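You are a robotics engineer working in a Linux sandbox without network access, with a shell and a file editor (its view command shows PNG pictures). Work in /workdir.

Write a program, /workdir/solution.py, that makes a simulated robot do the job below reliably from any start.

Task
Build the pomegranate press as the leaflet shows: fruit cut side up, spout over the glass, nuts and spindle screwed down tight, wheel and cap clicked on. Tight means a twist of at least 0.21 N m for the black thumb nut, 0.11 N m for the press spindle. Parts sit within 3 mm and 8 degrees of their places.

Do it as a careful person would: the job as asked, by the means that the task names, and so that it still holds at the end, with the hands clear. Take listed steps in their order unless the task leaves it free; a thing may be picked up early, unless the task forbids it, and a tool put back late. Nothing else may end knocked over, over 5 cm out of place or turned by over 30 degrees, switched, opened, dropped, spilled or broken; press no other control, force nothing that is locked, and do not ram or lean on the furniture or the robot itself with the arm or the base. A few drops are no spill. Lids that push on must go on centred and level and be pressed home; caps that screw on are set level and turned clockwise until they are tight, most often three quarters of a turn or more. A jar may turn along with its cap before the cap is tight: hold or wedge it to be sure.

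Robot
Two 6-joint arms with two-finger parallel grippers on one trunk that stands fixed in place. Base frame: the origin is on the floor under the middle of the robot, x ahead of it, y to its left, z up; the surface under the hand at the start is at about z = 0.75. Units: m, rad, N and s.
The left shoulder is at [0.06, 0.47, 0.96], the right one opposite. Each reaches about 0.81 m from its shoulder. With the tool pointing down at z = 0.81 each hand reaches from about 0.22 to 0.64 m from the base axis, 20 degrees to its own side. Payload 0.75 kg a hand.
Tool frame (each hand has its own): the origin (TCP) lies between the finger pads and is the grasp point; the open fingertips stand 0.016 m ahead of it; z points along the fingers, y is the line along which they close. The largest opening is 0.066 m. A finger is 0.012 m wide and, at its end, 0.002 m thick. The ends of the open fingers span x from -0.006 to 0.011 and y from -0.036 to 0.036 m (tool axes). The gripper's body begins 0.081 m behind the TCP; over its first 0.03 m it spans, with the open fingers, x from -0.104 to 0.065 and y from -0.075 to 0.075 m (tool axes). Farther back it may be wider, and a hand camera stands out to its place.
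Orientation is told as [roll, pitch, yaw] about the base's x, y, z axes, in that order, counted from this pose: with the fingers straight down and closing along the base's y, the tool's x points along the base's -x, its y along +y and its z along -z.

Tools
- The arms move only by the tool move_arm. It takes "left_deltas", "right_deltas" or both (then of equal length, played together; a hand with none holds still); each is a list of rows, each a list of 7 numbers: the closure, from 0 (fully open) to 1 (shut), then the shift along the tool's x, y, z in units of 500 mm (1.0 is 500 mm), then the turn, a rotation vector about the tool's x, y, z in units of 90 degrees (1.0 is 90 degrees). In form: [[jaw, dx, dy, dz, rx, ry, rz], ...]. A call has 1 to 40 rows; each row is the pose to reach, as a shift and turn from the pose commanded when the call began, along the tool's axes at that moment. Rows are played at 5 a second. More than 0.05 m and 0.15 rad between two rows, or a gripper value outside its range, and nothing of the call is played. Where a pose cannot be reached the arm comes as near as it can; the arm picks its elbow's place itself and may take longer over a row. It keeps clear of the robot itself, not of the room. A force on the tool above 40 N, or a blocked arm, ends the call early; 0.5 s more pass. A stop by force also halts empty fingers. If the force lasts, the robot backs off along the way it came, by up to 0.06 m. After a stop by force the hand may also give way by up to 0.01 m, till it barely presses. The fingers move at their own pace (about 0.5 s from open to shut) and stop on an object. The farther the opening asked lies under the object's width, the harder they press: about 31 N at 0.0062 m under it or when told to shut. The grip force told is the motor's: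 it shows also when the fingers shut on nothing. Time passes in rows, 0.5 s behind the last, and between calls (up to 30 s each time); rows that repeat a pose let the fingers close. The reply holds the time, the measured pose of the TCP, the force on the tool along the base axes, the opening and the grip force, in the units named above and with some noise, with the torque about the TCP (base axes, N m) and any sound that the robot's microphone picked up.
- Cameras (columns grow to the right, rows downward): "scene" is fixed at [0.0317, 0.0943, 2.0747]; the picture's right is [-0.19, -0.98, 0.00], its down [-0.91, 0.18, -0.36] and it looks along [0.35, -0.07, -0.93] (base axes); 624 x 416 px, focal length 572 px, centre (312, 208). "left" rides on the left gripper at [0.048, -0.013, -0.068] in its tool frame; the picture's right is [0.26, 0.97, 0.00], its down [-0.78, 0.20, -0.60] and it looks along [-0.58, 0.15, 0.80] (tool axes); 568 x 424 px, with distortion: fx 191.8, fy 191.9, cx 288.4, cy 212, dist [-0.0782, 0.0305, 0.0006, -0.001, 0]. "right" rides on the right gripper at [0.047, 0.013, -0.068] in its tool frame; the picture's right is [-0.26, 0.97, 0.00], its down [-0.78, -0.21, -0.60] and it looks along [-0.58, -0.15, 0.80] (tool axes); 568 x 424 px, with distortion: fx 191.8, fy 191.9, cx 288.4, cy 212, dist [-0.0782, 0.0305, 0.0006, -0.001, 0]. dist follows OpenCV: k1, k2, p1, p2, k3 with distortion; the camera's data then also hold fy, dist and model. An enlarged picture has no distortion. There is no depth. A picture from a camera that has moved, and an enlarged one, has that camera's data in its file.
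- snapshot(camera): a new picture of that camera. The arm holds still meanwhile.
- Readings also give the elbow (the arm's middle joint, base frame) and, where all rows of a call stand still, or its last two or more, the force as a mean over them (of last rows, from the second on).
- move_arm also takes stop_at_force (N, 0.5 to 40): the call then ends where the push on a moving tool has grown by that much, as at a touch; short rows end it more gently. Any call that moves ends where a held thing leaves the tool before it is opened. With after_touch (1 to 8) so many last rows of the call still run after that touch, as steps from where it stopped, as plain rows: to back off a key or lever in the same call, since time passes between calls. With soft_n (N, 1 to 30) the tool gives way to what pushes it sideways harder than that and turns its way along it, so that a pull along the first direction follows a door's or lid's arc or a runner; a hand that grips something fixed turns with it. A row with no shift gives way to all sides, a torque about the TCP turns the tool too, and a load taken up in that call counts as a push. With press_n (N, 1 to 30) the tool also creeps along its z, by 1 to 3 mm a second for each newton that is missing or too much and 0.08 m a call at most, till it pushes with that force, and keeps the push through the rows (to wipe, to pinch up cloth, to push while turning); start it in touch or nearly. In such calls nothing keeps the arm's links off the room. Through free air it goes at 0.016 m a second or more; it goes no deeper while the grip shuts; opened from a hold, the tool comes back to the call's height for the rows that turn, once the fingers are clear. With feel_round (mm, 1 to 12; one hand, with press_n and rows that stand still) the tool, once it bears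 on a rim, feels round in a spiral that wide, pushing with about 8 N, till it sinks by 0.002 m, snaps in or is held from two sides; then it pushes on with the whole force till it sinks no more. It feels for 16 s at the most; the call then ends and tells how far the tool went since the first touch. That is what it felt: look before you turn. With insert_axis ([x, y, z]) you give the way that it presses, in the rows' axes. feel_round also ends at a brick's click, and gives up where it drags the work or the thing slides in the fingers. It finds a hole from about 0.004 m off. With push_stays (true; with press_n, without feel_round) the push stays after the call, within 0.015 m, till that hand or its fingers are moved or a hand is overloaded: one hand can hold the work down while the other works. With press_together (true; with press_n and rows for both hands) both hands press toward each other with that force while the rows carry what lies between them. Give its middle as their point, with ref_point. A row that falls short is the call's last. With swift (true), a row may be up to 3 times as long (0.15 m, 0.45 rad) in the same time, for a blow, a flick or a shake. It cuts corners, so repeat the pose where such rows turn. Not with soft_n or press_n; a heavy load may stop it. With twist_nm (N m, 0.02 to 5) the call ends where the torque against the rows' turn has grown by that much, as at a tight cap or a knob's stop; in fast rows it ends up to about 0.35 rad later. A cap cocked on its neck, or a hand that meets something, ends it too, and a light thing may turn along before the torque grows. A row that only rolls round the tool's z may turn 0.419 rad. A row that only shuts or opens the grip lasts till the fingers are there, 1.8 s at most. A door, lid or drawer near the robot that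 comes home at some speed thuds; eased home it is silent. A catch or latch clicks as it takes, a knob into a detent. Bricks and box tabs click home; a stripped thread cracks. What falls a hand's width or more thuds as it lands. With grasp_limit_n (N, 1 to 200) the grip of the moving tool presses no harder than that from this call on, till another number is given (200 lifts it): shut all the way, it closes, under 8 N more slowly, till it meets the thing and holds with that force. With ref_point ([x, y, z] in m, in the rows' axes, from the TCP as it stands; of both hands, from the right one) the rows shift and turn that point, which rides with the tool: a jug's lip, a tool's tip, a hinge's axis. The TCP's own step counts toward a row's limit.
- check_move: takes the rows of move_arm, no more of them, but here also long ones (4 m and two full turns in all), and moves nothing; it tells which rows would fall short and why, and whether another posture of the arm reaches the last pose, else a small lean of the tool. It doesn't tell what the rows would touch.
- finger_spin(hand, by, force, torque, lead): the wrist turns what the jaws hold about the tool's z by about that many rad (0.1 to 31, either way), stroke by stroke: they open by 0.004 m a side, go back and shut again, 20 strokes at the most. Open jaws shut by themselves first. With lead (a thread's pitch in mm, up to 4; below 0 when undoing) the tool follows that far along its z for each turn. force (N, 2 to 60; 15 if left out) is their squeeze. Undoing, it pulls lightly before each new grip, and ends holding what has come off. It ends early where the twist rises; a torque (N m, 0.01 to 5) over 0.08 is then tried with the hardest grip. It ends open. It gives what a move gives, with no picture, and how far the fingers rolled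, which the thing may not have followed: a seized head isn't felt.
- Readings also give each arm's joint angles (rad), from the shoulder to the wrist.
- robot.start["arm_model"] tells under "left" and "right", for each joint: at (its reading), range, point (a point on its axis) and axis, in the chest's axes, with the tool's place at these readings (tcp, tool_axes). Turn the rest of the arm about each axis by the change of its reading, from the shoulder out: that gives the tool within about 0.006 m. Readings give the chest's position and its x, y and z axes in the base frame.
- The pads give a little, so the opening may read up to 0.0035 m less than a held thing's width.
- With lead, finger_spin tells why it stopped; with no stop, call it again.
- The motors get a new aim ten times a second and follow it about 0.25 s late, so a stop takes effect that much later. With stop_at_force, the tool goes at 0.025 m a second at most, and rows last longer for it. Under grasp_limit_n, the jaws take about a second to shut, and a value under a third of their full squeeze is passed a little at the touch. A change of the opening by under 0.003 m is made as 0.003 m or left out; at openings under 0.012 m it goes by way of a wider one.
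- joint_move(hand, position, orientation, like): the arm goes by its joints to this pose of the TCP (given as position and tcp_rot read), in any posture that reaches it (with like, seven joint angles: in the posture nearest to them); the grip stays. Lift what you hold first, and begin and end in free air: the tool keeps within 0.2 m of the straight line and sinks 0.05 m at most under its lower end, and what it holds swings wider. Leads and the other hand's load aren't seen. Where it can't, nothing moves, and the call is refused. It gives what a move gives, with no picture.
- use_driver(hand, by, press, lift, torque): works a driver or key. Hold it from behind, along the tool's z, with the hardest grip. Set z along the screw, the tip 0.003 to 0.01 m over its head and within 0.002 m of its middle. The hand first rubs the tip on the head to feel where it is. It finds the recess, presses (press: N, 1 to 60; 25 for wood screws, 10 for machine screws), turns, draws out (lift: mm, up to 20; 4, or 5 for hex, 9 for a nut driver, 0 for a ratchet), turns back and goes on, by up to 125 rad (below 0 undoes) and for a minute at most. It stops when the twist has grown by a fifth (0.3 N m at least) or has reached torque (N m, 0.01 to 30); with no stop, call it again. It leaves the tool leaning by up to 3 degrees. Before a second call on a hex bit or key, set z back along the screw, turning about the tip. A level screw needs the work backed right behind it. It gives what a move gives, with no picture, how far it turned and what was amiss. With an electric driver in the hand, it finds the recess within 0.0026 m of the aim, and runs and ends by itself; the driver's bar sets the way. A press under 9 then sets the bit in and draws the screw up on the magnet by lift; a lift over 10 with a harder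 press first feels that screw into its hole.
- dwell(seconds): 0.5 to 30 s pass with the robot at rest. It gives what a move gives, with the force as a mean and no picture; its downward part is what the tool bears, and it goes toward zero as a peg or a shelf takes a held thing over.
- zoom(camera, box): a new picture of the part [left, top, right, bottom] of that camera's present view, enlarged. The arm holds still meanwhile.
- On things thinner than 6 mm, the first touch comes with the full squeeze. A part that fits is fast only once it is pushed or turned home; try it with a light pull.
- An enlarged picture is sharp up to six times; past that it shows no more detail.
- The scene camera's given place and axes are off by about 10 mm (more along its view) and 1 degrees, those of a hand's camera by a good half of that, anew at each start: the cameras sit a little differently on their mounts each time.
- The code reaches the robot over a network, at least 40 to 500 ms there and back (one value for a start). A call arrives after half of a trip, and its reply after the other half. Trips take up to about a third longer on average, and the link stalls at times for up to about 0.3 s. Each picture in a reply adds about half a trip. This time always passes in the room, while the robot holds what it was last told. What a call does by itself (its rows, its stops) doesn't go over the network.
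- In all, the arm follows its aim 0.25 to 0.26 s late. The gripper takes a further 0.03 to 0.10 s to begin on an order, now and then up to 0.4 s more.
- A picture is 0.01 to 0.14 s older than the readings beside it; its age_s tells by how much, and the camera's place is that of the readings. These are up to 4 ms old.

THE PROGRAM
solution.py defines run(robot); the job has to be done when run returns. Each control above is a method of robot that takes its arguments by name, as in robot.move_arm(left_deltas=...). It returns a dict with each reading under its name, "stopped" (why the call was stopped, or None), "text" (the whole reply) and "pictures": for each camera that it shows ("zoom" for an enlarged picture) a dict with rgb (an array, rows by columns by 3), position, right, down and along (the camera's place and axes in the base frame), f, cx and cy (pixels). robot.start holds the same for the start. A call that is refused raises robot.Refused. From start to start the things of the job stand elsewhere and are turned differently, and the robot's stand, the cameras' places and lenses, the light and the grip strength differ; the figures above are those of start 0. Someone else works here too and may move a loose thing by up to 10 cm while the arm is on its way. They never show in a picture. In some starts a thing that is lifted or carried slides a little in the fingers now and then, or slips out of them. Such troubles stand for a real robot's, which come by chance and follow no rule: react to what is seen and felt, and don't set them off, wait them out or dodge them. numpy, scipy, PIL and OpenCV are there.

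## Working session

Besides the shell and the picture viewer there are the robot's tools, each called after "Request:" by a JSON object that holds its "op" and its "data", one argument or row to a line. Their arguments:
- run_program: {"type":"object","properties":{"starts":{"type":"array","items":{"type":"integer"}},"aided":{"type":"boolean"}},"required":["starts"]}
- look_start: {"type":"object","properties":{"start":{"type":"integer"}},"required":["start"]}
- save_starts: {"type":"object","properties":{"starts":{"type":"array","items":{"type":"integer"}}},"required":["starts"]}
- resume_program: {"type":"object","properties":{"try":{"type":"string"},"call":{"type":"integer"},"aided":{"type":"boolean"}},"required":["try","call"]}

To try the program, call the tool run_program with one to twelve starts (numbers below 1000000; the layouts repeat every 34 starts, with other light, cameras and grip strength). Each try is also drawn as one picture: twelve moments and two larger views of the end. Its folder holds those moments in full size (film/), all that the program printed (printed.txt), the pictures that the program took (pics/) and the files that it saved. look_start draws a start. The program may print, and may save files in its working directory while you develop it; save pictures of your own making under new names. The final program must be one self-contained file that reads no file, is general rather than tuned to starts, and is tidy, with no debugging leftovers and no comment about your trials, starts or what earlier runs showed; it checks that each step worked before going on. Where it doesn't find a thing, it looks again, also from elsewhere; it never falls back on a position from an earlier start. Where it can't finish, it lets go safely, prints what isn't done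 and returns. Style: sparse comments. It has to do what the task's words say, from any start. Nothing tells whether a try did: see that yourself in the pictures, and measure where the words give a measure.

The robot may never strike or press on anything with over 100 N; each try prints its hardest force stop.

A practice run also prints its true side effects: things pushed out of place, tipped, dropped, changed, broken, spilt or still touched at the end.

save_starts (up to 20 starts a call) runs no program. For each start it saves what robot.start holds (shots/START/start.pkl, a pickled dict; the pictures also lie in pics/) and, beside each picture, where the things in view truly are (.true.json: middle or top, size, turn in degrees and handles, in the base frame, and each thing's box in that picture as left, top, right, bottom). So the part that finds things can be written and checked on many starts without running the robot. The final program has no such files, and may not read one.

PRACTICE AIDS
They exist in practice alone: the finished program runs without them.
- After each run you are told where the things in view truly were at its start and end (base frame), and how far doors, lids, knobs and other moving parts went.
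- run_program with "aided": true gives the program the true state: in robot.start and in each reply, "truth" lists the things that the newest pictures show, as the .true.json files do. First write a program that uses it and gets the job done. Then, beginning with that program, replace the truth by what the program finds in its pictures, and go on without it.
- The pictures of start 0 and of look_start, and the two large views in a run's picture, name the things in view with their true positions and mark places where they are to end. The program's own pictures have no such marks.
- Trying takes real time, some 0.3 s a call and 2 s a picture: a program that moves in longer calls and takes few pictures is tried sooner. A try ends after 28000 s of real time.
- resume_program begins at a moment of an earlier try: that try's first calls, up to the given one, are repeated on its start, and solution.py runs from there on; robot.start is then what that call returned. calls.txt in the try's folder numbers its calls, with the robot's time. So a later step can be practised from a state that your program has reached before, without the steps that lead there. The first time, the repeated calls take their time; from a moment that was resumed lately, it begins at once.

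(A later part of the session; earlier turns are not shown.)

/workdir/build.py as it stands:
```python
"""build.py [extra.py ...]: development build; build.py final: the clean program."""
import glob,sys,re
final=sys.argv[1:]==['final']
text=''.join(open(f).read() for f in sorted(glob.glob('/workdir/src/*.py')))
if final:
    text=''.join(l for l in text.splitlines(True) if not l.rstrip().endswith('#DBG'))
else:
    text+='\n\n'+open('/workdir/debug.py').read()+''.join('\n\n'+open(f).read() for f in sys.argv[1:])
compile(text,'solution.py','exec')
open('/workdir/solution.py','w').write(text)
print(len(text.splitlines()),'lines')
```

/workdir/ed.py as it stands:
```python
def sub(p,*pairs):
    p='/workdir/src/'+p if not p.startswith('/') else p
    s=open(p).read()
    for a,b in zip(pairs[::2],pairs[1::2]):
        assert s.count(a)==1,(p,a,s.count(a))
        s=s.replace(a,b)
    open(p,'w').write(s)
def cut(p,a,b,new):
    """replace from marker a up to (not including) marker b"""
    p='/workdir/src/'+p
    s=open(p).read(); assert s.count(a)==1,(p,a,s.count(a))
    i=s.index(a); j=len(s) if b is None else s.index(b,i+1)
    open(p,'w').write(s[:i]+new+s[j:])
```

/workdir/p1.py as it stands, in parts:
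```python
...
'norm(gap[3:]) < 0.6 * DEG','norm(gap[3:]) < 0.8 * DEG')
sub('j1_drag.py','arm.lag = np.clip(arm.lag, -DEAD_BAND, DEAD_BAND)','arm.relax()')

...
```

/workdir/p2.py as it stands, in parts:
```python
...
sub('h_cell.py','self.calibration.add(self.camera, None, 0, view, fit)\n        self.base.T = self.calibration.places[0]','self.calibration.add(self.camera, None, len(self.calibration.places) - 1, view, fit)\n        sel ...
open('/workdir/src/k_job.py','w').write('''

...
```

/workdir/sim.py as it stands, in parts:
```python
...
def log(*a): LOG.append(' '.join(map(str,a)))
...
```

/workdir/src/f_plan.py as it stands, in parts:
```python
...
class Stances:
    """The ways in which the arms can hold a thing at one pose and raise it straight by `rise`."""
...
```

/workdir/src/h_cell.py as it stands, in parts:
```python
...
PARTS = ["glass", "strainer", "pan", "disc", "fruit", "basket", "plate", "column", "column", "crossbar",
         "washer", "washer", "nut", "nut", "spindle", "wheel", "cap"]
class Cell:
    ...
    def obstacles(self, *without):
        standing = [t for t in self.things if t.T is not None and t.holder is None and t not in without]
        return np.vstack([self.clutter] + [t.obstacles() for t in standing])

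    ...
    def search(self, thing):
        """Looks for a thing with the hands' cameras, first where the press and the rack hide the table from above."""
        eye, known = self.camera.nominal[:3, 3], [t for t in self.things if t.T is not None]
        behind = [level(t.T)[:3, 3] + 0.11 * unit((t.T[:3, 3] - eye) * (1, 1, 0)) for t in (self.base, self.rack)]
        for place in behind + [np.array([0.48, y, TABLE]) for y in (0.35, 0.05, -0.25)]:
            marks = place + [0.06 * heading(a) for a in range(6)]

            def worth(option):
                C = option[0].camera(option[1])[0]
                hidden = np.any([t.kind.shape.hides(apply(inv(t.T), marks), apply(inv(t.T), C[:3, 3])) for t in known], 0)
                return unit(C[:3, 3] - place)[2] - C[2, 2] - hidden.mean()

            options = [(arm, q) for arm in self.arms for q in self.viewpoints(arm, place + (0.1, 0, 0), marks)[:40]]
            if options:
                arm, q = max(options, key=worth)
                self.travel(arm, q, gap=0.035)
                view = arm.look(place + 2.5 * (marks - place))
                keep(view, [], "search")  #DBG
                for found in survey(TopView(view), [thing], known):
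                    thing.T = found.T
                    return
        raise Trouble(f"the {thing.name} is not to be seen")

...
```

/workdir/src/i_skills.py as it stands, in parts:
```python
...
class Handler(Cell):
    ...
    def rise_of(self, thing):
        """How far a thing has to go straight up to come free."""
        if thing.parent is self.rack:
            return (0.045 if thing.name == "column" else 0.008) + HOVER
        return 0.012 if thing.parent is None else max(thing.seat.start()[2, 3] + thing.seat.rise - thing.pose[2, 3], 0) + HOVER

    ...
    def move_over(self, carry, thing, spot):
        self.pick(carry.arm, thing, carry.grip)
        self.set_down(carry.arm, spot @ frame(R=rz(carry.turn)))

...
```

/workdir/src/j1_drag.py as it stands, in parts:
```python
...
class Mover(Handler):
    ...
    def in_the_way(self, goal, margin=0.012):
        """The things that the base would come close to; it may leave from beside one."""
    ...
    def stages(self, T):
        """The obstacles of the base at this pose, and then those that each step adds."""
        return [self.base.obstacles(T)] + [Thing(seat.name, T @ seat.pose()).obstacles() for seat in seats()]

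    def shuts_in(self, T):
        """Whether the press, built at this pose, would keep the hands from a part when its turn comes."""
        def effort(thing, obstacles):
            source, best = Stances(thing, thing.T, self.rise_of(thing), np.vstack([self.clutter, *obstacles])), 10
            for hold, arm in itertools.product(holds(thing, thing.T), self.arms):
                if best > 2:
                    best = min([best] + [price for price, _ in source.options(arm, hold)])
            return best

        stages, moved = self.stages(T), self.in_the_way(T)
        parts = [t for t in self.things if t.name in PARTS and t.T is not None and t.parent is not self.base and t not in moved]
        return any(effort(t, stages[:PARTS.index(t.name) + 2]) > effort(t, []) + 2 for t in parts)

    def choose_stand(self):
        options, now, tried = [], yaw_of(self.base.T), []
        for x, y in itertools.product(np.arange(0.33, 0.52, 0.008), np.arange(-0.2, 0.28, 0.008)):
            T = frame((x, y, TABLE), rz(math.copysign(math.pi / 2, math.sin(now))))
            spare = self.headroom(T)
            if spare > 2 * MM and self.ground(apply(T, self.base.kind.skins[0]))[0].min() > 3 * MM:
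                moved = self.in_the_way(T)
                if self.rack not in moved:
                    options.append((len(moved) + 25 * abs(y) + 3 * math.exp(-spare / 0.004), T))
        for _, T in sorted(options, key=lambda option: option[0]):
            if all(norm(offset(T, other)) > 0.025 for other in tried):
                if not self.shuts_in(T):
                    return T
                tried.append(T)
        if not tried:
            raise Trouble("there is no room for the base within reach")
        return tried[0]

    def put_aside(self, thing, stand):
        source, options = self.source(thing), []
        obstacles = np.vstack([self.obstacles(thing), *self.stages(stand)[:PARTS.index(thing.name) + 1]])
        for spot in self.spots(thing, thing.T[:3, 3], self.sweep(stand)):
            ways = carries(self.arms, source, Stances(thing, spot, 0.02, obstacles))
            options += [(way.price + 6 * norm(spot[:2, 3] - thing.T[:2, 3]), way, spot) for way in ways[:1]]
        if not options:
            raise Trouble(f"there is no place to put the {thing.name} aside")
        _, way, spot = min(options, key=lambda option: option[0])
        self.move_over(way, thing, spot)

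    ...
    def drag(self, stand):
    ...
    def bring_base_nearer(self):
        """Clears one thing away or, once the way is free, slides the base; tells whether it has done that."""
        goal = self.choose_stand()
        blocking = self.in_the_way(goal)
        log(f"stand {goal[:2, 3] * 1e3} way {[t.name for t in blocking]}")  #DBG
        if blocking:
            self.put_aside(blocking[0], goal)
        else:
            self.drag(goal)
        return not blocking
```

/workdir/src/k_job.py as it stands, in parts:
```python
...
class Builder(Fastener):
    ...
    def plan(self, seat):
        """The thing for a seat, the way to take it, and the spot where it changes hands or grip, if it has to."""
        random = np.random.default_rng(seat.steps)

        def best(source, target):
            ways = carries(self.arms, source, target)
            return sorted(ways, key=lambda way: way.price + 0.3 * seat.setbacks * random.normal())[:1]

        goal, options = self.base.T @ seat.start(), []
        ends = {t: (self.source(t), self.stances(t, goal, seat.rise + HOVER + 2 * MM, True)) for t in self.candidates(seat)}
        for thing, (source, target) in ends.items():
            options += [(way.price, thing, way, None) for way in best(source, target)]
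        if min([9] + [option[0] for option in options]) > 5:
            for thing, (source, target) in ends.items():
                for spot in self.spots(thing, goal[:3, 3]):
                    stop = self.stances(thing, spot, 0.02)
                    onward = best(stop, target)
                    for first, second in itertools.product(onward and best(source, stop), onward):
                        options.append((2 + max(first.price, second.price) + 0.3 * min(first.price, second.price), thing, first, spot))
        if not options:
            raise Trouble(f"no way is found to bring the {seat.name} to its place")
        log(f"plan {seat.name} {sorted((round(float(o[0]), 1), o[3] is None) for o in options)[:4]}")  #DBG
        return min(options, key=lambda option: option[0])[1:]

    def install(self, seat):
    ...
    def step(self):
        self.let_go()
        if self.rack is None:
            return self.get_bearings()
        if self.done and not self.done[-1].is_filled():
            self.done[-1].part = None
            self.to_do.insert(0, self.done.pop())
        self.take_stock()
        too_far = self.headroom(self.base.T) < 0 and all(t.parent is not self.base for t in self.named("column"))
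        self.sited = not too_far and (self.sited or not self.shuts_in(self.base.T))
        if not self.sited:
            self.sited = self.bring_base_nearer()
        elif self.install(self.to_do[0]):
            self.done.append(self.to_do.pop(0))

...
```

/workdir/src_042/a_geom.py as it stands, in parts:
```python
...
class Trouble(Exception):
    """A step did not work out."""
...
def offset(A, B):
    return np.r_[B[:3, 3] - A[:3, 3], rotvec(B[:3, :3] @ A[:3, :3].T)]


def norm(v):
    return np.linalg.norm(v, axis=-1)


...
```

```bash
cd /workdir && python - <<'E'
from ed import *
sub('j1_drag.py','''    def shuts_in(self, T):
        """Whether the press, built at this pose, would keep the hands from a part when its turn comes."""
        def effort(thing, obstacles):
            source, best = Stances(thing, thing.T, self.rise_of(thing), np.vstack([self.clutter, *obstacles])), 10
''','''    def shut_in(self, T):
        """The parts from which the press, built at this pose, would keep the hands when their turn comes."""
        def effort(thing, press):
            source, best = Stances(thing, thing.T, self.rise_of(thing), np.vstack([self.clutter, self.rack.obstacles(), *press])), 10
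''','''        return any(effort(t, stages[:PARTS.index(t.name) + 2]) > effort(t, []) + 2 for t in parts)
''','''        return [t for t in parts if effort(t, stages[:PARTS.index(t.name) + 2]) > effort(t, []) + 1.5]
''','t.T is not None and t.parent is not self.base and t not in moved]','t.T is not None and t.parent is None and t not in moved]',
'''    def choose_stand(self):
''','''    def choose_stand(self):
        """Where the press is to be built, and the parts that it would shut in there."""
''','len(moved) + 25 * abs(y) + 3','len(moved) + 25 * abs(y) + 8 * x + 3',
'''        for _, T in sorted(options, key=lambda option: option[0]):
            if all(norm(offset(T, other)) > 0.025 for other in tried):
                if not self.shuts_in(T):
                    return T
                tried.append(T)
''','''        for price, T in sorted(options, key=lambda option: option[0]):
            if all(norm(offset(T, other)) > 0.025 and price < total for total, other, _ in tried):
                parts = self.shut_in(T)
                tried.append((price + 2 * len(parts), T, parts))
''','''        return tried[0]
''','''        return min(tried, key=lambda option: option[0])[1:]
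''','''    def put_aside(self, thing, stand):
''','''    def put_aside(self, thing, stand):
        """Takes a thing clear of the base's way to the stand; tells whether a place for it was found."""
''','''        if not options:
            raise Trouble(f"there is no place to put the {thing.name} aside")
        _, way, spot = min(options, key=lambda option: option[0])
        self.move_over(way, thing, spot)
''','''        if options:
            _, way, spot = min(options, key=lambda option: option[0])
            self.move_over(way, thing, spot)
        return bool(options)
''')
cut('j1_drag.py','        goal = self.choose_stand()',None,'''        stand, shut_in = self.choose_stand()
        blocking = self.in_the_way(stand)
        log(f"stand {stand[:2, 3] * 1e3} way {[t.name for t in blocking]} shut {[t.name for t in shut_in]}")  #DBG
        if any(self.put_aside(thing, stand) for thing in blocking + shut_in):
            return False
        if blocking:
            raise Trouble(f"there is no place to put the {blocking[0].name} aside")
        self.drag(stand)
        return True
''')
sub('k_job.py','not self.shuts_in(','not self.shut_in(')
E
export OMP_NUM_THREADS=1 OPENBLAS_NUM_THREADS=1; time python sim.py 15 12; python build.py m_run.py
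```

```text
15 50s ['[378. 192.] '] discL0 capL-12 glasL-12 straL-22 panL0 discL0 fruiL0 baskL0 platL-12 coluL-22 coluL-32 crosL-22 washL-12 washL-22 nutL-12 nutL-41 V.88 .70 .19 .51 .53 .68 .66 .89 .86 .84 .83 .79 .82 .75
      trial build step install plan Trouble: no way is found to bring the spindle to its place
12 77s ['[330. 128.] '] straL0 nutL0 capR0 glasL0 straL0 panL-12 discL0 fruiL0 baskL0 platL0 coluL-22 coluR-22 crosL-22 washL-12 washR-12 nutL0 nutR-22 spinR42 spinL85 spinL-50 wheeL-22 capL0 V.90 .71 .25 .53 .51 .68 .60 .89 .89 .84 .83 .83 .86 .82 .78 .64 .85
2610 lines
real	1m17.499s
user	2m6.038s
sys	0m0.719s
```

Request:
{"op": "run_program", "data": {
  "starts": [1,2,3,5,10,13,14,15,16,17,18,19],
  "aided": true
}}

```text
start 1: the program ran to its end; ended at 1697 s after 929 calls; force stops 0; side effects: none; picture: runs/043_start1/film.png
truly, at the start (base frame, m): red press base middle [0.594, -0.047, 0.846], turned -96.0 degrees; small juice glass middle [0.409, -0.005, 0.771], turned -175.0 degrees; small steel strainer middle [0.323, -0.051, 0.761], turned 116.0 degrees; steel juice pan middle [0.481, 0.162, 0.76], turned -103.0 degrees; white drain disc middle [0.329, 0.133, 0.754], turned 20.0 degrees; pomegranate half middle [0.341, 0.302, 0.763], turned 5.0 degrees; perforated press basket middle [0.54, 0.294, 0.775], turned 107.0 degrees; black press plate middle [0.445, 0.279, 0.765], turned -13.0 degrees; red crossbar middle [0.398, -0.2, 0.763], turned 62.0 degrees; press column middle [0.562, -0.208, 0.83], turned -95.0 degrees; brass washer middle [0.507, -0.219, 0.77], turned -95.0 degrees; press column middle [0.557, -0.263, 0.83], turned -95.0 degrees; brass washer middle [0.503, -0.279, 0.77], turned -95.0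 degrees; black thumb nut middle [0.415, -0.327, 0.758], turned -44.0 degrees; black thumb nut middle [0.403, -0.074, 0.758], turned 54.0 degrees; press spindle middle [0.502, -0.39, 0.764], turned -65.0 degrees
truly, at the end (base frame, m): red press base middle [0.348, -0.038, 0.846], turned -92.0 degrees; small juice glass middle [0.293, -0.036, 0.787], turned -131.0 degrees; small steel strainer middle [0.293, -0.036, 0.806], turned 112.0 degrees; steel juice pan middle [0.36, -0.039, 0.832], turned -92.0 degrees; white drain disc middle [0.377, -0.04, 0.83], turned 33.0 degrees; pomegranate half middle [0.377, -0.04, 0.848], turned 49.0 degrees; perforated press basket middle [0.377, -0.039, 0.851], turned 100.0 degrees; black press plate middle [0.378, -0.04, 0.877], turned 0.0 degrees; red crossbar middle [0.644, -0.324, 0.763], turned 90.0 degrees; press column middle [0.374, -0.111, 0.836], turned -92.0 degrees; brass washer middle [0.507, -0.219, 0.77], turned -94.0 degrees; press column middle [0.38, 0.032, 0.836], turned -129.0 degrees; brass washer middle [0.503, -0.279, 0.77], turned -94.0 degrees; black thumb nut middle [0.415, -0.327, 0.758], turned -44.0 degrees; black thumb nut middle [0.431, -0.194, 0.758], turned 55.0 degrees; press spindle middle [0.502, -0.39, 0.764], turned -66.0 degrees
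Setback with the crossbar: the crossbar is not to be seen
Setback with the crossbar: the crossbar is not to be seen
Setback with the crossbar: the crossbar is not to be seen
Setback with the crossbar: the crossbar is not to be seen
Setback with the crossbar: the crossbar is not to be seen
Setback with the crossbar: the crossbar is not to be seen
Setback with the crossbar: the crossbar is not to be seen

start 2: the program ran to its end; ended at 1556 s after 1101 calls; force stops 0; side effects: none; picture: runs/043_start2/film.png
truly, at the start (base frame, m): red press base middle [0.474, 0.009, 0.846], turned -89.0 degrees; small juice glass middle [0.629, 0.06, 0.771], turned -80.0 degrees; small steel strainer middle [0.315, -0.006, 0.761], turned -46.0 degrees; steel juice pan middle [0.587, 0.171, 0.76], turned -93.0 degrees; white drain disc middle [0.334, 0.177, 0.754], turned -70.0 degrees; pomegranate half middle [0.399, 0.275, 0.763], turned 23.0 degrees; perforated press basket middle [0.747, 0.257, 0.775], turned -112.0 degrees; black press plate middle [0.582, 0.326, 0.765], turned 13.0 degrees; red crossbar middle [0.406, -0.219, 0.763], turned -90.0 degrees; press column middle [0.519, -0.131, 0.83], turned -86.0 degrees; brass washer middle [0.467, -0.15, 0.77], turned -86.0 degrees; press column middle [0.522, -0.186, 0.83], turned -86.0 degrees; brass washer middle [0.471, -0.21, 0.77], turned -86.0 degrees; black thumb nut middle [0.621, -0.197, 0.758], turned 131.0 degrees; black thumb nut middle [0.348, -0.159, 0.758], turned -53.0 degrees; press spindle middle [0.594, -0.067, 0.761], turned -51.0 degrees
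truly, at the end (base frame, m): red press base middle [0.339, 0.029, 0.846], turned -89.0 degrees; small juice glass middle [0.285, 0.027, 0.787], turned 0.0 degrees; small steel strainer middle [0.285, 0.028, 0.806], turned -5.0 degrees; steel juice pan middle [0.35, 0.03, 0.832], turned -90.0 degrees; white drain disc middle [0.366, 0.031, 0.83], turned -104.0 degrees; pomegranate half middle [0.364, 0.031, 0.848], turned 21.0 degrees; perforated press basket middle [0.366, 0.03, 0.851], turned -87.0 degrees; black press plate middle [0.367, 0.03, 0.877], turned 14.0 degrees; red crossbar middle [0.368, 0.03, 0.919], turned 91.0 degrees; press column middle [0.369, -0.042, 0.836], turned -81.0 degrees; brass washer middle [0.369, -0.042, 0.922], turned -89.0 degrees; press column middle [0.366, 0.102, 0.836], turned -134.0 degrees; brass washer middle [0.367, 0.102, 0.922], turned -113.0 degrees; black thumb nut middle [0.369, -0.042, 0.932], turned 122.0 degrees; black thumb nut middle [0.366, 0.102, 0.932], turned -98.0 degrees; press spindle middle [0.371, 0.051, 0.952], turned -71.0 degrees
Setback with the spindle: the spindle does not sit in the fingers as it should
Setback with the spindle: the spindle does not sit in the fingers as it should
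Setback with the spindle: there is no place to put the spindle down
Setback with the spindle: there is no place to put the spindle down
Setback with the spindle: there is no place to put the spindle down
Setback with the spindle: there is no place to put the spindle down
Setback with the spindle: there is no place to put the spindle down
While standing back: there is no place to put the spindle down

start 3: the program ran to its end; ended at 1803 s after 1026 calls; force stops 1, the hardest at 40 N; side effects: none; picture: runs/043_start3/film.png
truly, at the start (base frame, m): red press base middle [0.502, 0.0, 0.846], turned -90.0 degrees; small juice glass middle [0.312, 0.089, 0.771], turned 97.0 degrees; small steel strainer middle [0.635, -0.08, 0.761], turned 31.0 degrees; steel juice pan middle [0.555, 0.176, 0.76], turned -110.0 degrees; white drain disc middle [0.42, 0.324, 0.754], turned -21.0 degrees; pomegranate half middle [0.398, 0.192, 0.763], turned -39.0 degrees; perforated press basket middle [0.646, 0.354, 0.775], turned -69.0 degrees; black press plate middle [0.538, 0.314, 0.765], turned 165.0 degrees; red crossbar middle [0.41, -0.235, 0.763], turned -90.0 degrees; press column middle [0.517, -0.179, 0.83], turned -88.0 degrees; brass washer middle [0.465, -0.196, 0.77], turned -88.0 degrees; press column middle [0.519, -0.234, 0.83], turned -88.0 degrees; brass washer middle [0.467, -0.256, 0.77], turned -88.0 degrees; black thumb nut middle [0.627, -0.216, 0.758], turned 79.0 degrees; black thumb nut middle [0.324, -0.175, 0.758], turned 170.0 degrees; press spindle middle [0.364, -0.102, 0.762], turned -28.0 degrees
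truly, at the end (base frame, m): red press base middle [0.35, 0.035, 0.846], turned -88.0 degrees; small juice glass middle [0.296, 0.033, 0.787], turned 101.0 degrees; small steel strainer middle [0.296, 0.032, 0.806], turned 18.0 degrees; steel juice pan middle [0.362, 0.035, 0.832], turned -88.0 degrees; white drain disc middle [0.379, 0.035, 0.83], turned -19.0 degrees; pomegranate half middle [0.379, 0.035, 0.848], turned -21.0 degrees; perforated press basket middle [0.38, 0.036, 0.851], turned -74.0 degrees; black press plate middle [0.38, 0.036, 0.877], turned 168.0 degrees; red crossbar middle [0.379, 0.037, 0.919], turned 92.0 degrees; press column middle [0.381, -0.035, 0.836], turned -58.0 degrees; press column middle [0.377, 0.109, 0.836], turned -134.0 degrees; brass washer middle [0.376, 0.109, 0.922], turned -109.0 degrees; black thumb nut middle [0.376, 0.108, 0.932], turned 53.0 degrees; black thumb nut middle [0.382, -0.035, 0.932], turned 159.0 degrees; press spindle middle [0.379, 0.037, 0.926], turned -72.0 degrees; black hand wheel middle [0.379, 0.037, 0.959], turned 109.0 degrees

start 5: the program ran to its end; ended at 2031 s after 1412 calls; force stops 0; side effects: none; picture: runs/043_start5/film.png
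truly, at the start (base frame, m): red press base middle [0.502, 0.0, 0.846], turned -90.0 degrees; small juice glass middle [0.333, 0.073, 0.771], turned 55.0 degrees; small steel strainer middle [0.319, -0.082, 0.761], turned 161.0 degrees; steel juice pan middle [0.501, 0.223, 0.76], turned -86.0 degrees; white drain disc middle [0.323, 0.194, 0.754], turned 124.0 degrees; pomegranate half middle [0.349, 0.366, 0.763], turned 98.0 degrees; perforated press basket middle [0.605, 0.336, 0.775], turned 30.0 degrees; black press plate middle [0.444, 0.357, 0.765], turned -3.0 degrees; red crossbar middle [0.451, -0.206, 0.763], turned -112.0 degrees; press column middle [0.644, -0.173, 0.83], turned -105.0 degrees; brass washer middle [0.589, -0.174, 0.77], turned -105.0 degrees; press column middle [0.63, -0.227, 0.83], turned -105.0 degrees; brass washer middle [0.574, -0.232, 0.77], turned -105.0 degrees; black thumb nut middle [0.639, 0.068, 0.758], turned 88.0 degrees; black thumb nut middle [0.335, -0.28, 0.758], turned -128.0 degrees; press spindle middle [0.644, -0.076, 0.762], turned 82.0 degrees
truly, at the end (base frame, m): red press base middle [0.347, -0.033, 0.846], turned -93.0 degrees; small juice glass middle [0.293, -0.03, 0.787], turned 51.0 degrees; small steel strainer middle [0.293, -0.03, 0.806], turned 156.0 degrees; steel juice pan middle [0.36, -0.032, 0.832], turned -97.0 degrees; white drain disc middle [0.377, -0.035, 0.83], turned 134.0 degrees; pomegranate half middle [0.378, -0.035, 0.848], turned 123.0 degrees; perforated press basket middle [0.377, -0.035, 0.851], turned 31.0 degrees; black press plate middle [0.377, -0.037, 0.877], turned 8.0 degrees; red crossbar middle [0.376, -0.035, 0.919], turned -93.0 degrees; press column middle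 [0.372, -0.107, 0.836], turned -130.0 degrees; brass washer middle [0.372, -0.106, 0.922], turned -69.0 degrees; press column middle [0.38, 0.038, 0.836], turned -114.0 degrees; black thumb nut middle [0.372, -0.106, 0.932], turned 71.0 degrees; black thumb nut middle [0.38, 0.038, 0.932], turned -175.0 degrees; press spindle middle [0.376, -0.035, 0.926], turned 0.0 degrees; black hand wheel middle [0.376, -0.035, 0.959], turned 58.0 degrees
Setback with the pan: the pan does not sit right
Setback with the nut: the nut is not where it was

start 10: the program ran to its end; ended at 1793 s after 1086 calls; force stops 0; side effects: none; picture: runs/043_start10/film.png
truly, at the start (base frame, m): red press base middle [0.511, -0.009, 0.846], turned -97.0 degrees; small juice glass middle [0.347, 0.37, 0.771], turned -102.0 degrees; small steel strainer middle [0.484, 0.267, 0.761], turned -33.0 degrees; steel juice pan middle [0.519, 0.165, 0.76], turned -91.0 degrees; white drain disc middle [0.348, 0.16, 0.754], turned -122.0 degrees; pomegranate half middle [0.308, 0.284, 0.763], turned -92.0 degrees; perforated press basket middle [0.637, 0.349, 0.775], turned 64.0 degrees; black press plate middle [0.447, 0.363, 0.765], turned -46.0 degrees; red crossbar middle [0.41, -0.244, 0.763], turned -82.0 degrees; press column middle [0.536, -0.169, 0.83], turned -84.0 degrees; brass washer middle [0.485, -0.189, 0.77], turned -84.0 degrees; press column middle [0.542, -0.223, 0.83], turned -84.0 degrees; brass washer middle [0.491, -0.249, 0.77], turned -84.0 degrees; black thumb nut middle [0.314, -0.193, 0.758], turned -105.0 degrees; black thumb nut middle [0.614, -0.165, 0.758], turned 177.0 degrees; press spindle middle [0.514, -0.35, 0.765], turned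 -8.0 degrees
truly, at the end (base frame, m): red press base middle [0.347, -0.041, 0.846], turned -94.0 degrees; small juice glass middle [0.293, -0.037, 0.787], turned -108.0 degrees; small steel strainer middle [0.293, -0.038, 0.806], turned -37.0 degrees; steel juice pan middle [0.359, -0.043, 0.832], turned -94.0 degrees; white drain disc middle [0.376, -0.045, 0.83], turned -111.0 degrees; pomegranate half middle [0.377, -0.045, 0.848], turned -19.0 degrees; perforated press basket middle [0.377, -0.044, 0.851], turned 56.0 degrees; black press plate middle [0.377, -0.044, 0.877], turned -35.0 degrees; red crossbar middle [0.375, -0.043, 0.919], turned -95.0 degrees; press column middle [0.37, -0.116, 0.836], turned -71.0 degrees; brass washer middle [0.381, 0.029, 0.922], turned -71.0 degrees; press column middle [0.38, 0.029, 0.836], turned -132.0 degrees; brass washer middle [0.371, -0.115, 0.922], turned -72.0 degrees; black thumb nut middle [0.381, 0.028, 0.932], turned -150.0 degrees; black thumb nut middle [0.37, -0.115, 0.932], turned 159.0 degrees; press spindle middle [0.375, -0.043, 0.926], turned 24.0 degrees
Setback with the fruit: the fruit has left the fingers
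Setback with the spindle: the spindle has shifted

start 13: the program ran to its end; ended at 1029 s after 716 calls; force stops 0; side effects: none; picture: runs/043_start13/film.png
truly, at the start (base frame, m): red press base middle [0.452, 0.081, 0.846], turned -90.0 degrees; small juice glass middle [0.473, 0.275, 0.771], turned -135.0 degrees; small steel strainer middle [0.287, 0.13, 0.761], turned -162.0 degrees; steel juice pan middle [0.63, 0.401, 0.76], turned 76.0 degrees; white drain disc middle [0.322, 0.261, 0.754], turned 133.0 degrees; pomegranate half middle [0.336, 0.354, 0.763], turned 160.0 degrees; perforated press basket middle [0.405, 0.466, 0.775], turned -2.0 degrees; black press plate middle [0.479, 0.369, 0.765], turned -122.0 degrees; red crossbar middle [0.394, -0.135, 0.763], turned -95.0 degrees; press column middle [0.524, -0.066, 0.83], turned -92.0 degrees; brass washer middle [0.471, -0.079, 0.77], turned -92.0 degrees; press column middle [0.523, -0.121, 0.83], turned -92.0 degrees; brass washer middle [0.469, -0.139, 0.77], turned -92.0 degrees; black thumb nut middle [0.28, 0.063, 0.758], turned -102.0 degrees; black thumb nut middle [0.284, -0.043, 0.758], turned 58.0 degrees; press spindle middle [0.608, 0.013, 0.762], turned 64.0 degrees
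truly, at the end (base frame, m): red press base middle [0.307, 0.085, 0.846], turned -89.0 degrees; small juice glass middle [0.253, 0.084, 0.787], turned -88.0 degrees; small steel strainer middle [0.253, 0.083, 0.806], turned -149.0 degrees; steel juice pan middle [0.32, 0.084, 0.832], turned -86.0 degrees; white drain disc middle [0.337, 0.085, 0.83], turned 135.0 degrees; pomegranate half middle [0.337, 0.086, 0.848], turned 149.0 degrees; perforated press basket middle [0.337, 0.085, 0.851], turned -6.0 degrees; black press plate middle [0.337, 0.086, 0.877], turned -120.0 degrees; red crossbar middle [0.394, -0.135, 0.763], turned -95.0 degrees; press column middle [0.524, -0.066, 0.83], turned -85.0 degrees; brass washer middle [0.47, -0.079, 0.77], turned -92.0 degrees; press column middle [0.335, 0.158, 0.836], turned -20.0 degrees; brass washer middle [0.469, -0.139, 0.77], turned -92.0 degrees; black thumb nut middle [0.316, -0.09, 0.758], turned -102.0 degrees; black thumb nut middle [0.284, -0.043, 0.758], turned 58.0 degrees; press spindle middle [0.608, 0.013, 0.762], turned 64.0 degrees
Setback with the glass: the strainer is not where it was
Setback with the column: the column has left the fingers
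Setback with the column: no way is found to bring the column to its place
Setback with the column: no way is found to bring the column to its place
Setback with the column: no way is found to bring the column to its place
Setback with the column: no way is found to bring the column to its place
Setback with the column: no way is found to bring the column to its place
Setback with the column: no way is found to bring the column to its place
Setback with the column: no way is found to bring the column to its place

start 14: the program ran to its end; ended at 2274 s after 1368 calls; force stops 0; side effects: none; picture: runs/043_start14/film.png
truly, at the start (base frame, m): red press base middle [0.536, -0.002, 0.846], turned -95.0 degrees; small juice glass middle [0.381, 0.086, 0.771], turned -56.0 degrees; small steel strainer middle [0.342, -0.023, 0.761], turned 73.0 degrees; steel juice pan middle [0.543, 0.205, 0.76], turned -82.0 degrees; white drain disc middle [0.313, 0.176, 0.754], turned 91.0 degrees; pomegranate half middle [0.328, 0.357, 0.763], turned -114.0 degrees; perforated press basket middle [0.601, 0.342, 0.775], turned -169.0 degrees; black press plate middle [0.502, 0.357, 0.765], turned 13.0 degrees; red crossbar middle [0.418, -0.233, 0.763], turned -90.0 degrees; press column middle [0.536, -0.18, 0.83], turned -92.0 degrees; brass washer middle [0.483, -0.194, 0.77], turned -92.0 degrees; press column middle [0.535, -0.235, 0.83], turned -92.0 degrees; brass washer middle [0.481, -0.254, 0.77], turned -92.0 degrees; black thumb nut middle [0.358, -0.193, 0.758], turned 117.0 degrees; black thumb nut middle [0.299, -0.203, 0.758], turned 178.0 degrees; press spindle middle [0.65, -0.168, 0.762], turned 142.0 degrees
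truly, at the end (base frame, m): red press base middle [0.349, 0.035, 0.846], turned -86.0 degrees; small juice glass middle [0.295, 0.033, 0.787], turned -51.0 degrees; small steel strainer middle [0.295, 0.033, 0.806], turned 77.0 degrees; steel juice pan middle [0.361, 0.035, 0.832], turned -86.0 degrees; white drain disc middle [0.378, 0.036, 0.83], turned 50.0 degrees; pomegranate half middle [0.378, 0.036, 0.848], turned -110.0 degrees; perforated press basket middle [0.378, 0.036, 0.851], turned -169.0 degrees; black press plate middle [0.377, 0.037, 0.877], turned 17.0 degrees; red crossbar middle [0.377, 0.037, 0.919], turned 94.0 degrees; press column middle [0.374, 0.109, 0.836], turned -132.0 degrees; brass washer middle [0.373, 0.11, 0.922], turned -111.0 degrees; black thumb nut middle [0.373, 0.109, 0.932], turned 33.0 degrees; black thumb nut middle [0.382, -0.035, 0.932], turned -22.0 degrees; press spindle middle [0.377, 0.037, 0.926], turned 111.0 degrees; black hand wheel middle [0.377, 0.037, 0.959], turned -138.0 degrees; red centre cap middle [0.377, 0.037, 0.97], turned 9.0 degrees
Setback with the spindle: the spindle has shifted
Setback with the spindle: the left arm cannot go there

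start 15: the program ran to its end; ended at 2030 s after 1479 calls; force stops 0; side effects: none; picture: runs/043_start15/film.png
truly, at the start (base frame, m): red press base middle [0.501, 0.2, 0.846], turned -90.0 degrees; small juice glass middle [0.66, 0.318, 0.771], turned -62.0 degrees; small steel strainer middle [0.649, 0.202, 0.761], turned -77.0 degrees; steel juice pan middle [0.509, 0.408, 0.76], turned 77.0 degrees; white drain disc middle [0.335, 0.138, 0.754], turned -59.0 degrees; pomegranate half middle [0.398, 0.54, 0.763], turned 126.0 degrees; perforated press basket middle [0.644, 0.405, 0.775], turned -165.0 degrees; black press plate middle [0.325, 0.401, 0.765], turned 2.0 degrees; red crossbar middle [0.41, -0.035, 0.763], turned -90.0 degrees; press column middle [0.525, 0.042, 0.83], turned -84.0 degrees; brass washer middle [0.474, 0.022, 0.77], turned -84.0 degrees; press column middle [0.531, -0.013, 0.83], turned -84.0 degrees; brass washer middle [0.48, -0.038, 0.77], turned -84.0 degrees; black thumb nut middle [0.298, 0.064, 0.758], turned -4.0 degrees; black thumb nut middle [0.642, 0.072, 0.758], turned 85.0 degrees; press spindle middle [0.573, -0.042, 0.762], turned 105.0 degrees
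truly, at the end (base frame, m): red press base middle [0.35, 0.186, 0.846], turned -84.0 degrees; small juice glass middle [0.296, 0.179, 0.787], turned -70.0 degrees; small steel strainer middle [0.295, 0.18, 0.806], turned -40.0 degrees; steel juice pan middle [0.361, 0.188, 0.832], turned -84.0 degrees; white drain disc middle [0.378, 0.189, 0.83], turned -53.0 degrees; pomegranate half middle [0.379, 0.188, 0.848], turned 117.0 degrees; perforated press basket middle [0.38, 0.189, 0.851], turned -152.0 degrees; black press plate middle [0.378, 0.189, 0.877], turned 8.0 degrees; red crossbar middle [0.379, 0.189, 0.919], turned -84.0 degrees; press column middle [0.371, 0.261, 0.836], turned -104.0 degrees; brass washer middle [0.371, 0.26, 0.922], turned -84.0 degrees; press column middle [0.386, 0.118, 0.836], turned -58.0 degrees; brass washer middle [0.387, 0.117, 0.922], turned -128.0 degrees; black thumb nut middle [0.37, 0.261, 0.932], turned -10.0 degrees; black thumb nut middle [0.386, 0.118, 0.932], turned 124.0 degrees; press spindle middle [0.379, 0.189, 0.926], turned -124.0 degrees
Setback with the spindle: the fingers did not close on the spindle
Setback with the spindle: the right arm cannot go there

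start 16: the program ran to its end; ended at 1939 s after 1136 calls; force stops 0; side effects: none; picture: runs/043_start16/film.png
truly, at the start (base frame, m): red press base middle [0.476, 0.003, 0.846], turned -90.0 degrees; small juice glass middle [0.494, 0.382, 0.771], turned -78.0 degrees; small steel strainer middle [0.628, -0.03, 0.761], turned 84.0 degrees; steel juice pan middle [0.599, 0.176, 0.76], turned -106.0 degrees; white drain disc middle [0.348, 0.354, 0.754], turned 176.0 degrees; pomegranate half middle [0.36, 0.194, 0.763], turned -172.0 degrees; perforated press basket middle [0.621, 0.307, 0.775], turned -138.0 degrees; black press plate middle [0.324, 0.071, 0.765], turned 18.0 degrees; red crossbar middle [0.376, -0.201, 0.763], turned -82.0 degrees; press column middle [0.545, -0.16, 0.83], turned -90.0 degrees; brass washer middle [0.492, -0.175, 0.77], turned -90.0 degrees; press column middle [0.545, -0.215, 0.83], turned -90.0 degrees; brass washer middle [0.492, -0.235, 0.77], turned -90.0 degrees; black thumb nut middle [0.31, -0.097, 0.758], turned -178.0 degrees; black thumb nut middle [0.648, -0.283, 0.758], turned -92.0 degrees; press spindle middle [0.507, -0.348, 0.764], turned -123.0 degrees
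truly, at the end (base frame, m): red press base middle [0.348, 0.043, 0.846], turned -84.0 degrees; small juice glass middle [0.294, 0.037, 0.787], turned -42.0 degrees; small steel strainer middle [0.294, 0.038, 0.806], turned 89.0 degrees; steel juice pan middle [0.36, 0.044, 0.832], turned -85.0 degrees; white drain disc middle [0.377, 0.045, 0.83], turned -178.0 degrees; pomegranate half middle [0.376, 0.045, 0.848], turned -135.0 degrees; perforated press basket middle [0.377, 0.047, 0.851], turned -126.0 degrees; black press plate middle [0.377, 0.045, 0.877], turned 24.0 degrees; red crossbar middle [0.376, 0.046, 0.919], turned 96.0 degrees; press column middle [0.384, -0.026, 0.836], turned -68.0 degrees; brass washer middle [0.384, -0.025, 0.922], turned -81.0 degrees; press column middle [0.369, 0.117, 0.836], turned -127.0 degrees; brass washer middle [0.369, 0.118, 0.922], turned -122.0 degrees; black thumb nut middle [0.384, -0.026, 0.932], turned 159.0 degrees; black thumb nut middle [0.369, 0.117, 0.932], turned -81.0 degrees; press spindle middle [0.376, 0.046, 0.926], turned 176.0 degrees
Setback with the glass: the plate is not where it was
Setback with the column: the column does not sit right
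Setback with the spindle: the spindle has shifted
Setback with the spindle: the spindle has shifted
Setback with the spindle: the spindle has shifted

start 17: the program ran to its end; ended at 2137 s after 1093 calls; force stops 0; side effects: none; picture: runs/043_start17/film.png
truly, at the start (base frame, m): red press base middle [0.528, -0.023, 0.846], turned 90.0 degrees; small juice glass middle [0.344, 0.19, 0.771], turned 27.0 degrees; small steel strainer middle [0.302, -0.056, 0.761], turned 179.0 degrees; steel juice pan middle [0.617, 0.201, 0.76], turned 90.0 degrees; white drain disc middle [0.455, 0.209, 0.754], turned 53.0 degrees; pomegranate half middle [0.351, 0.278, 0.763], turned 129.0 degrees; perforated press basket middle [0.692, 0.355, 0.775], turned 108.0 degrees; black press plate middle [0.462, 0.353, 0.765], turned 178.0 degrees; red crossbar middle [0.427, -0.241, 0.763], turned -90.0 degrees; press column middle [0.562, -0.175, 0.83], turned -79.0 degrees; brass washer middle [0.513, -0.2, 0.77], turned -79.0 degrees; press column middle [0.573, -0.229, 0.83], turned -79.0 degrees; brass washer middle [0.525, -0.259, 0.77], turned -79.0 degrees; black thumb nut middle [0.331, -0.36, 0.758], turned 28.0 degrees; black thumb nut middle [0.325, -0.164, 0.758], turned -109.0 degrees; press spindle middle [0.634, -0.252, 0.761], turned 6.0 degrees
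truly, at the end (base frame, m): red press base middle [0.394, 0.028, 0.846], turned 92.0 degrees; small juice glass middle [0.449, 0.029, 0.787], turned 106.0 degrees; small steel strainer middle [0.449, 0.029, 0.806], turned -149.0 degrees; steel juice pan middle [0.382, 0.027, 0.832], turned 92.0 degrees; white drain disc middle [0.365, 0.025, 0.83], turned 56.0 degrees; pomegranate half middle [0.364, 0.024, 0.848], turned 132.0 degrees; perforated press basket middle [0.364, 0.024, 0.851], turned 111.0 degrees; black press plate middle [0.364, 0.024, 0.877], turned -180.0 degrees; red crossbar middle [0.366, 0.028, 0.919], turned 92.0 degrees; press column middle [0.363, 0.099, 0.836], turned -115.0 degrees; press column middle [0.369, -0.045, 0.836], turned -80.0 degrees; black thumb nut middle [0.362, 0.099, 0.932], turned -10.0 degrees; black thumb nut middle [0.368, -0.045, 0.932], turned -100.0 degrees; press spindle middle [0.366, 0.028, 0.936], turned 103.0 degrees; black hand wheel middle [0.313, -0.288, 0.76], turned 77.0 degrees; red centre cap middle [0.348, -0.108, 0.757], turned -8.0 degrees
Setback with the glass: the glass has left the fingers
Setback with the pan: the pan has left the fingers
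Setback with the spindle: the spindle has not stayed in its place
Setback with the spindle: the spindle is not to be seen
Setback with the spindle: the spindle is not to be seen
Setback with the spindle: the spindle is not to be seen
Setback with the spindle: the spindle is not to be seen
Setback with the spindle: the spindle is not to be seen
Setback with the spindle: the spindle is not to be seen

start 18: the program ran to its end; ended at 2261 s after 1164 calls; force stops 0; side effects: none; picture: runs/043_start18/film.png
truly, at the start (base frame, m): red press base middle [0.502, 0.0, 0.846], turned -90.0 degrees; small juice glass middle [0.325, 0.093, 0.771], turned -108.0 degrees; small steel strainer middle [0.324, -0.015, 0.761], turned 43.0 degrees; steel juice pan middle [0.571, 0.173, 0.76], turned 80.0 degrees; white drain disc middle [0.332, 0.285, 0.754], turned -9.0 degrees; pomegranate half middle [0.581, 0.302, 0.763], turned -86.0 degrees; perforated press basket middle [0.71, 0.298, 0.775], turned 175.0 degrees; black press plate middle [0.638, -0.055, 0.765], turned -15.0 degrees; red crossbar middle [0.426, -0.211, 0.763], turned -89.0 degrees; press column middle [0.557, -0.161, 0.83], turned -92.0 degrees; brass washer middle [0.503, -0.174, 0.77], turned -92.0 degrees; press column middle [0.555, -0.216, 0.83], turned -92.0 degrees; brass washer middle [0.501, -0.234, 0.77], turned -92.0 degrees; black thumb nut middle [0.303, -0.112, 0.758], turned 86.0 degrees; black thumb nut middle [0.631, -0.151, 0.758], turned 147.0 degrees; press spindle middle [0.608, -0.266, 0.762], turned 51.0 degrees
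truly, at the end (base frame, m): red press base middle [0.344, 0.035, 0.846], turned -94.0 degrees; small juice glass middle [0.29, 0.039, 0.787], turned -38.0 degrees; small steel strainer middle [0.29, 0.04, 0.806], turned 39.0 degrees; steel juice pan middle [0.356, 0.034, 0.832], turned -94.0 degrees; white drain disc middle [0.374, 0.034, 0.83], turned -14.0 degrees; pomegranate half middle [0.37, 0.034, 0.848], turned -92.0 degrees; perforated press basket middle [0.372, 0.033, 0.851], turned 172.0 degrees; black press plate middle [0.374, 0.033, 0.877], turned -54.0 degrees; red crossbar middle [0.373, 0.034, 0.919], turned 86.0 degrees; press column middle [0.368, -0.039, 0.836], turned -76.0 degrees; brass washer middle [0.368, -0.039, 0.922], turned -94.0 degrees; press column middle [0.378, 0.106, 0.836], turned -140.0 degrees; brass washer middle [0.379, 0.105, 0.922], turned -117.0 degrees; black thumb nut middle [0.378, 0.105, 0.932], turned 24.0 degrees; black thumb nut middle [0.368, -0.038, 0.932], turned -172.0 degrees; black hand wheel middle [0.373, 0.034, 0.959], turned 8.0 degrees

start 19: the program ran to its end; ended at 2078 s after 1105 calls; force stops 0; side effects: none; picture: runs/043_start19/film.png
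truly, at the start (base frame, m): red press base middle [0.5, -0.007, 0.846], turned -96.0 degrees; small juice glass middle [0.33, 0.056, 0.771], turned 84.0 degrees; small steel strainer middle [0.598, 0.178, 0.761], turned 16.0 degrees; steel juice pan middle [0.467, 0.175, 0.76], turned -88.0 degrees; white drain disc middle [0.33, 0.157, 0.754], turned -152.0 degrees; pomegranate half middle [0.332, 0.243, 0.763], turned 97.0 degrees; perforated press basket middle [0.632, 0.339, 0.775], turned 116.0 degrees; black press plate middle [0.48, 0.325, 0.765], turned -140.0 degrees; red crossbar middle [0.427, -0.22, 0.763], turned -88.0 degrees; press column middle [0.546, -0.164, 0.83], turned -76.0 degrees; brass washer middle [0.498, -0.192, 0.77], turned -76.0 degrees; press column middle [0.559, -0.218, 0.83], turned -76.0 degrees; brass washer middle [0.513, -0.25, 0.77], turned -76.0 degrees; black thumb nut middle [0.335, -0.006, 0.758], turned 104.0 degrees; black thumb nut middle [0.338, -0.064, 0.758], turned 97.0 degrees; press spindle middle [0.637, -0.001, 0.762], turned 80.0 degrees
truly, at the end (base frame, m): red press base middle [0.349, 0.033, 0.846], turned -86.0 degrees; small juice glass middle [0.294, 0.029, 0.787], turned 75.0 degrees; small steel strainer middle [0.295, 0.029, 0.806], turned 19.0 degrees; steel juice pan middle [0.361, 0.033, 0.832], turned -87.0 degrees; white drain disc middle [0.378, 0.034, 0.83], turned -134.0 degrees; pomegranate half middle [0.378, 0.034, 0.848], turned 101.0 degrees; perforated press basket middle [0.379, 0.035, 0.851], turned 111.0 degrees; black press plate middle [0.378, 0.035, 0.877], turned -137.0 degrees; red crossbar middle [0.377, 0.035, 0.919], turned 94.0 degrees; press column middle [0.382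, -0.037, 0.836], turned -79.0 degrees; brass washer middle [0.383, -0.036, 0.922], turned -59.0 degrees; press column middle [0.373, 0.107, 0.836], turned -111.0 degrees; brass washer middle [0.373, 0.108, 0.922], turned -86.0 degrees; black thumb nut middle [0.373, 0.107, 0.932], turned 65.0 degrees; black thumb nut middle [0.382, -0.037, 0.932], turned 91.0 degrees; press spindle middle [0.637, -0.001, 0.762], turned 80.0 degrees
Setback with the spindle: the spindle is not where it was
Setback with the spindle: the spindle is not where it was
Setback with the spindle: the spindle is not where it was
Setback with the spindle: the spindle is not where it was
Setback with the spindle: the spindle is not where it was
Setback with the spindle: the spindle is not where it was
Setback with the spindle: the spindle is not where it was
```

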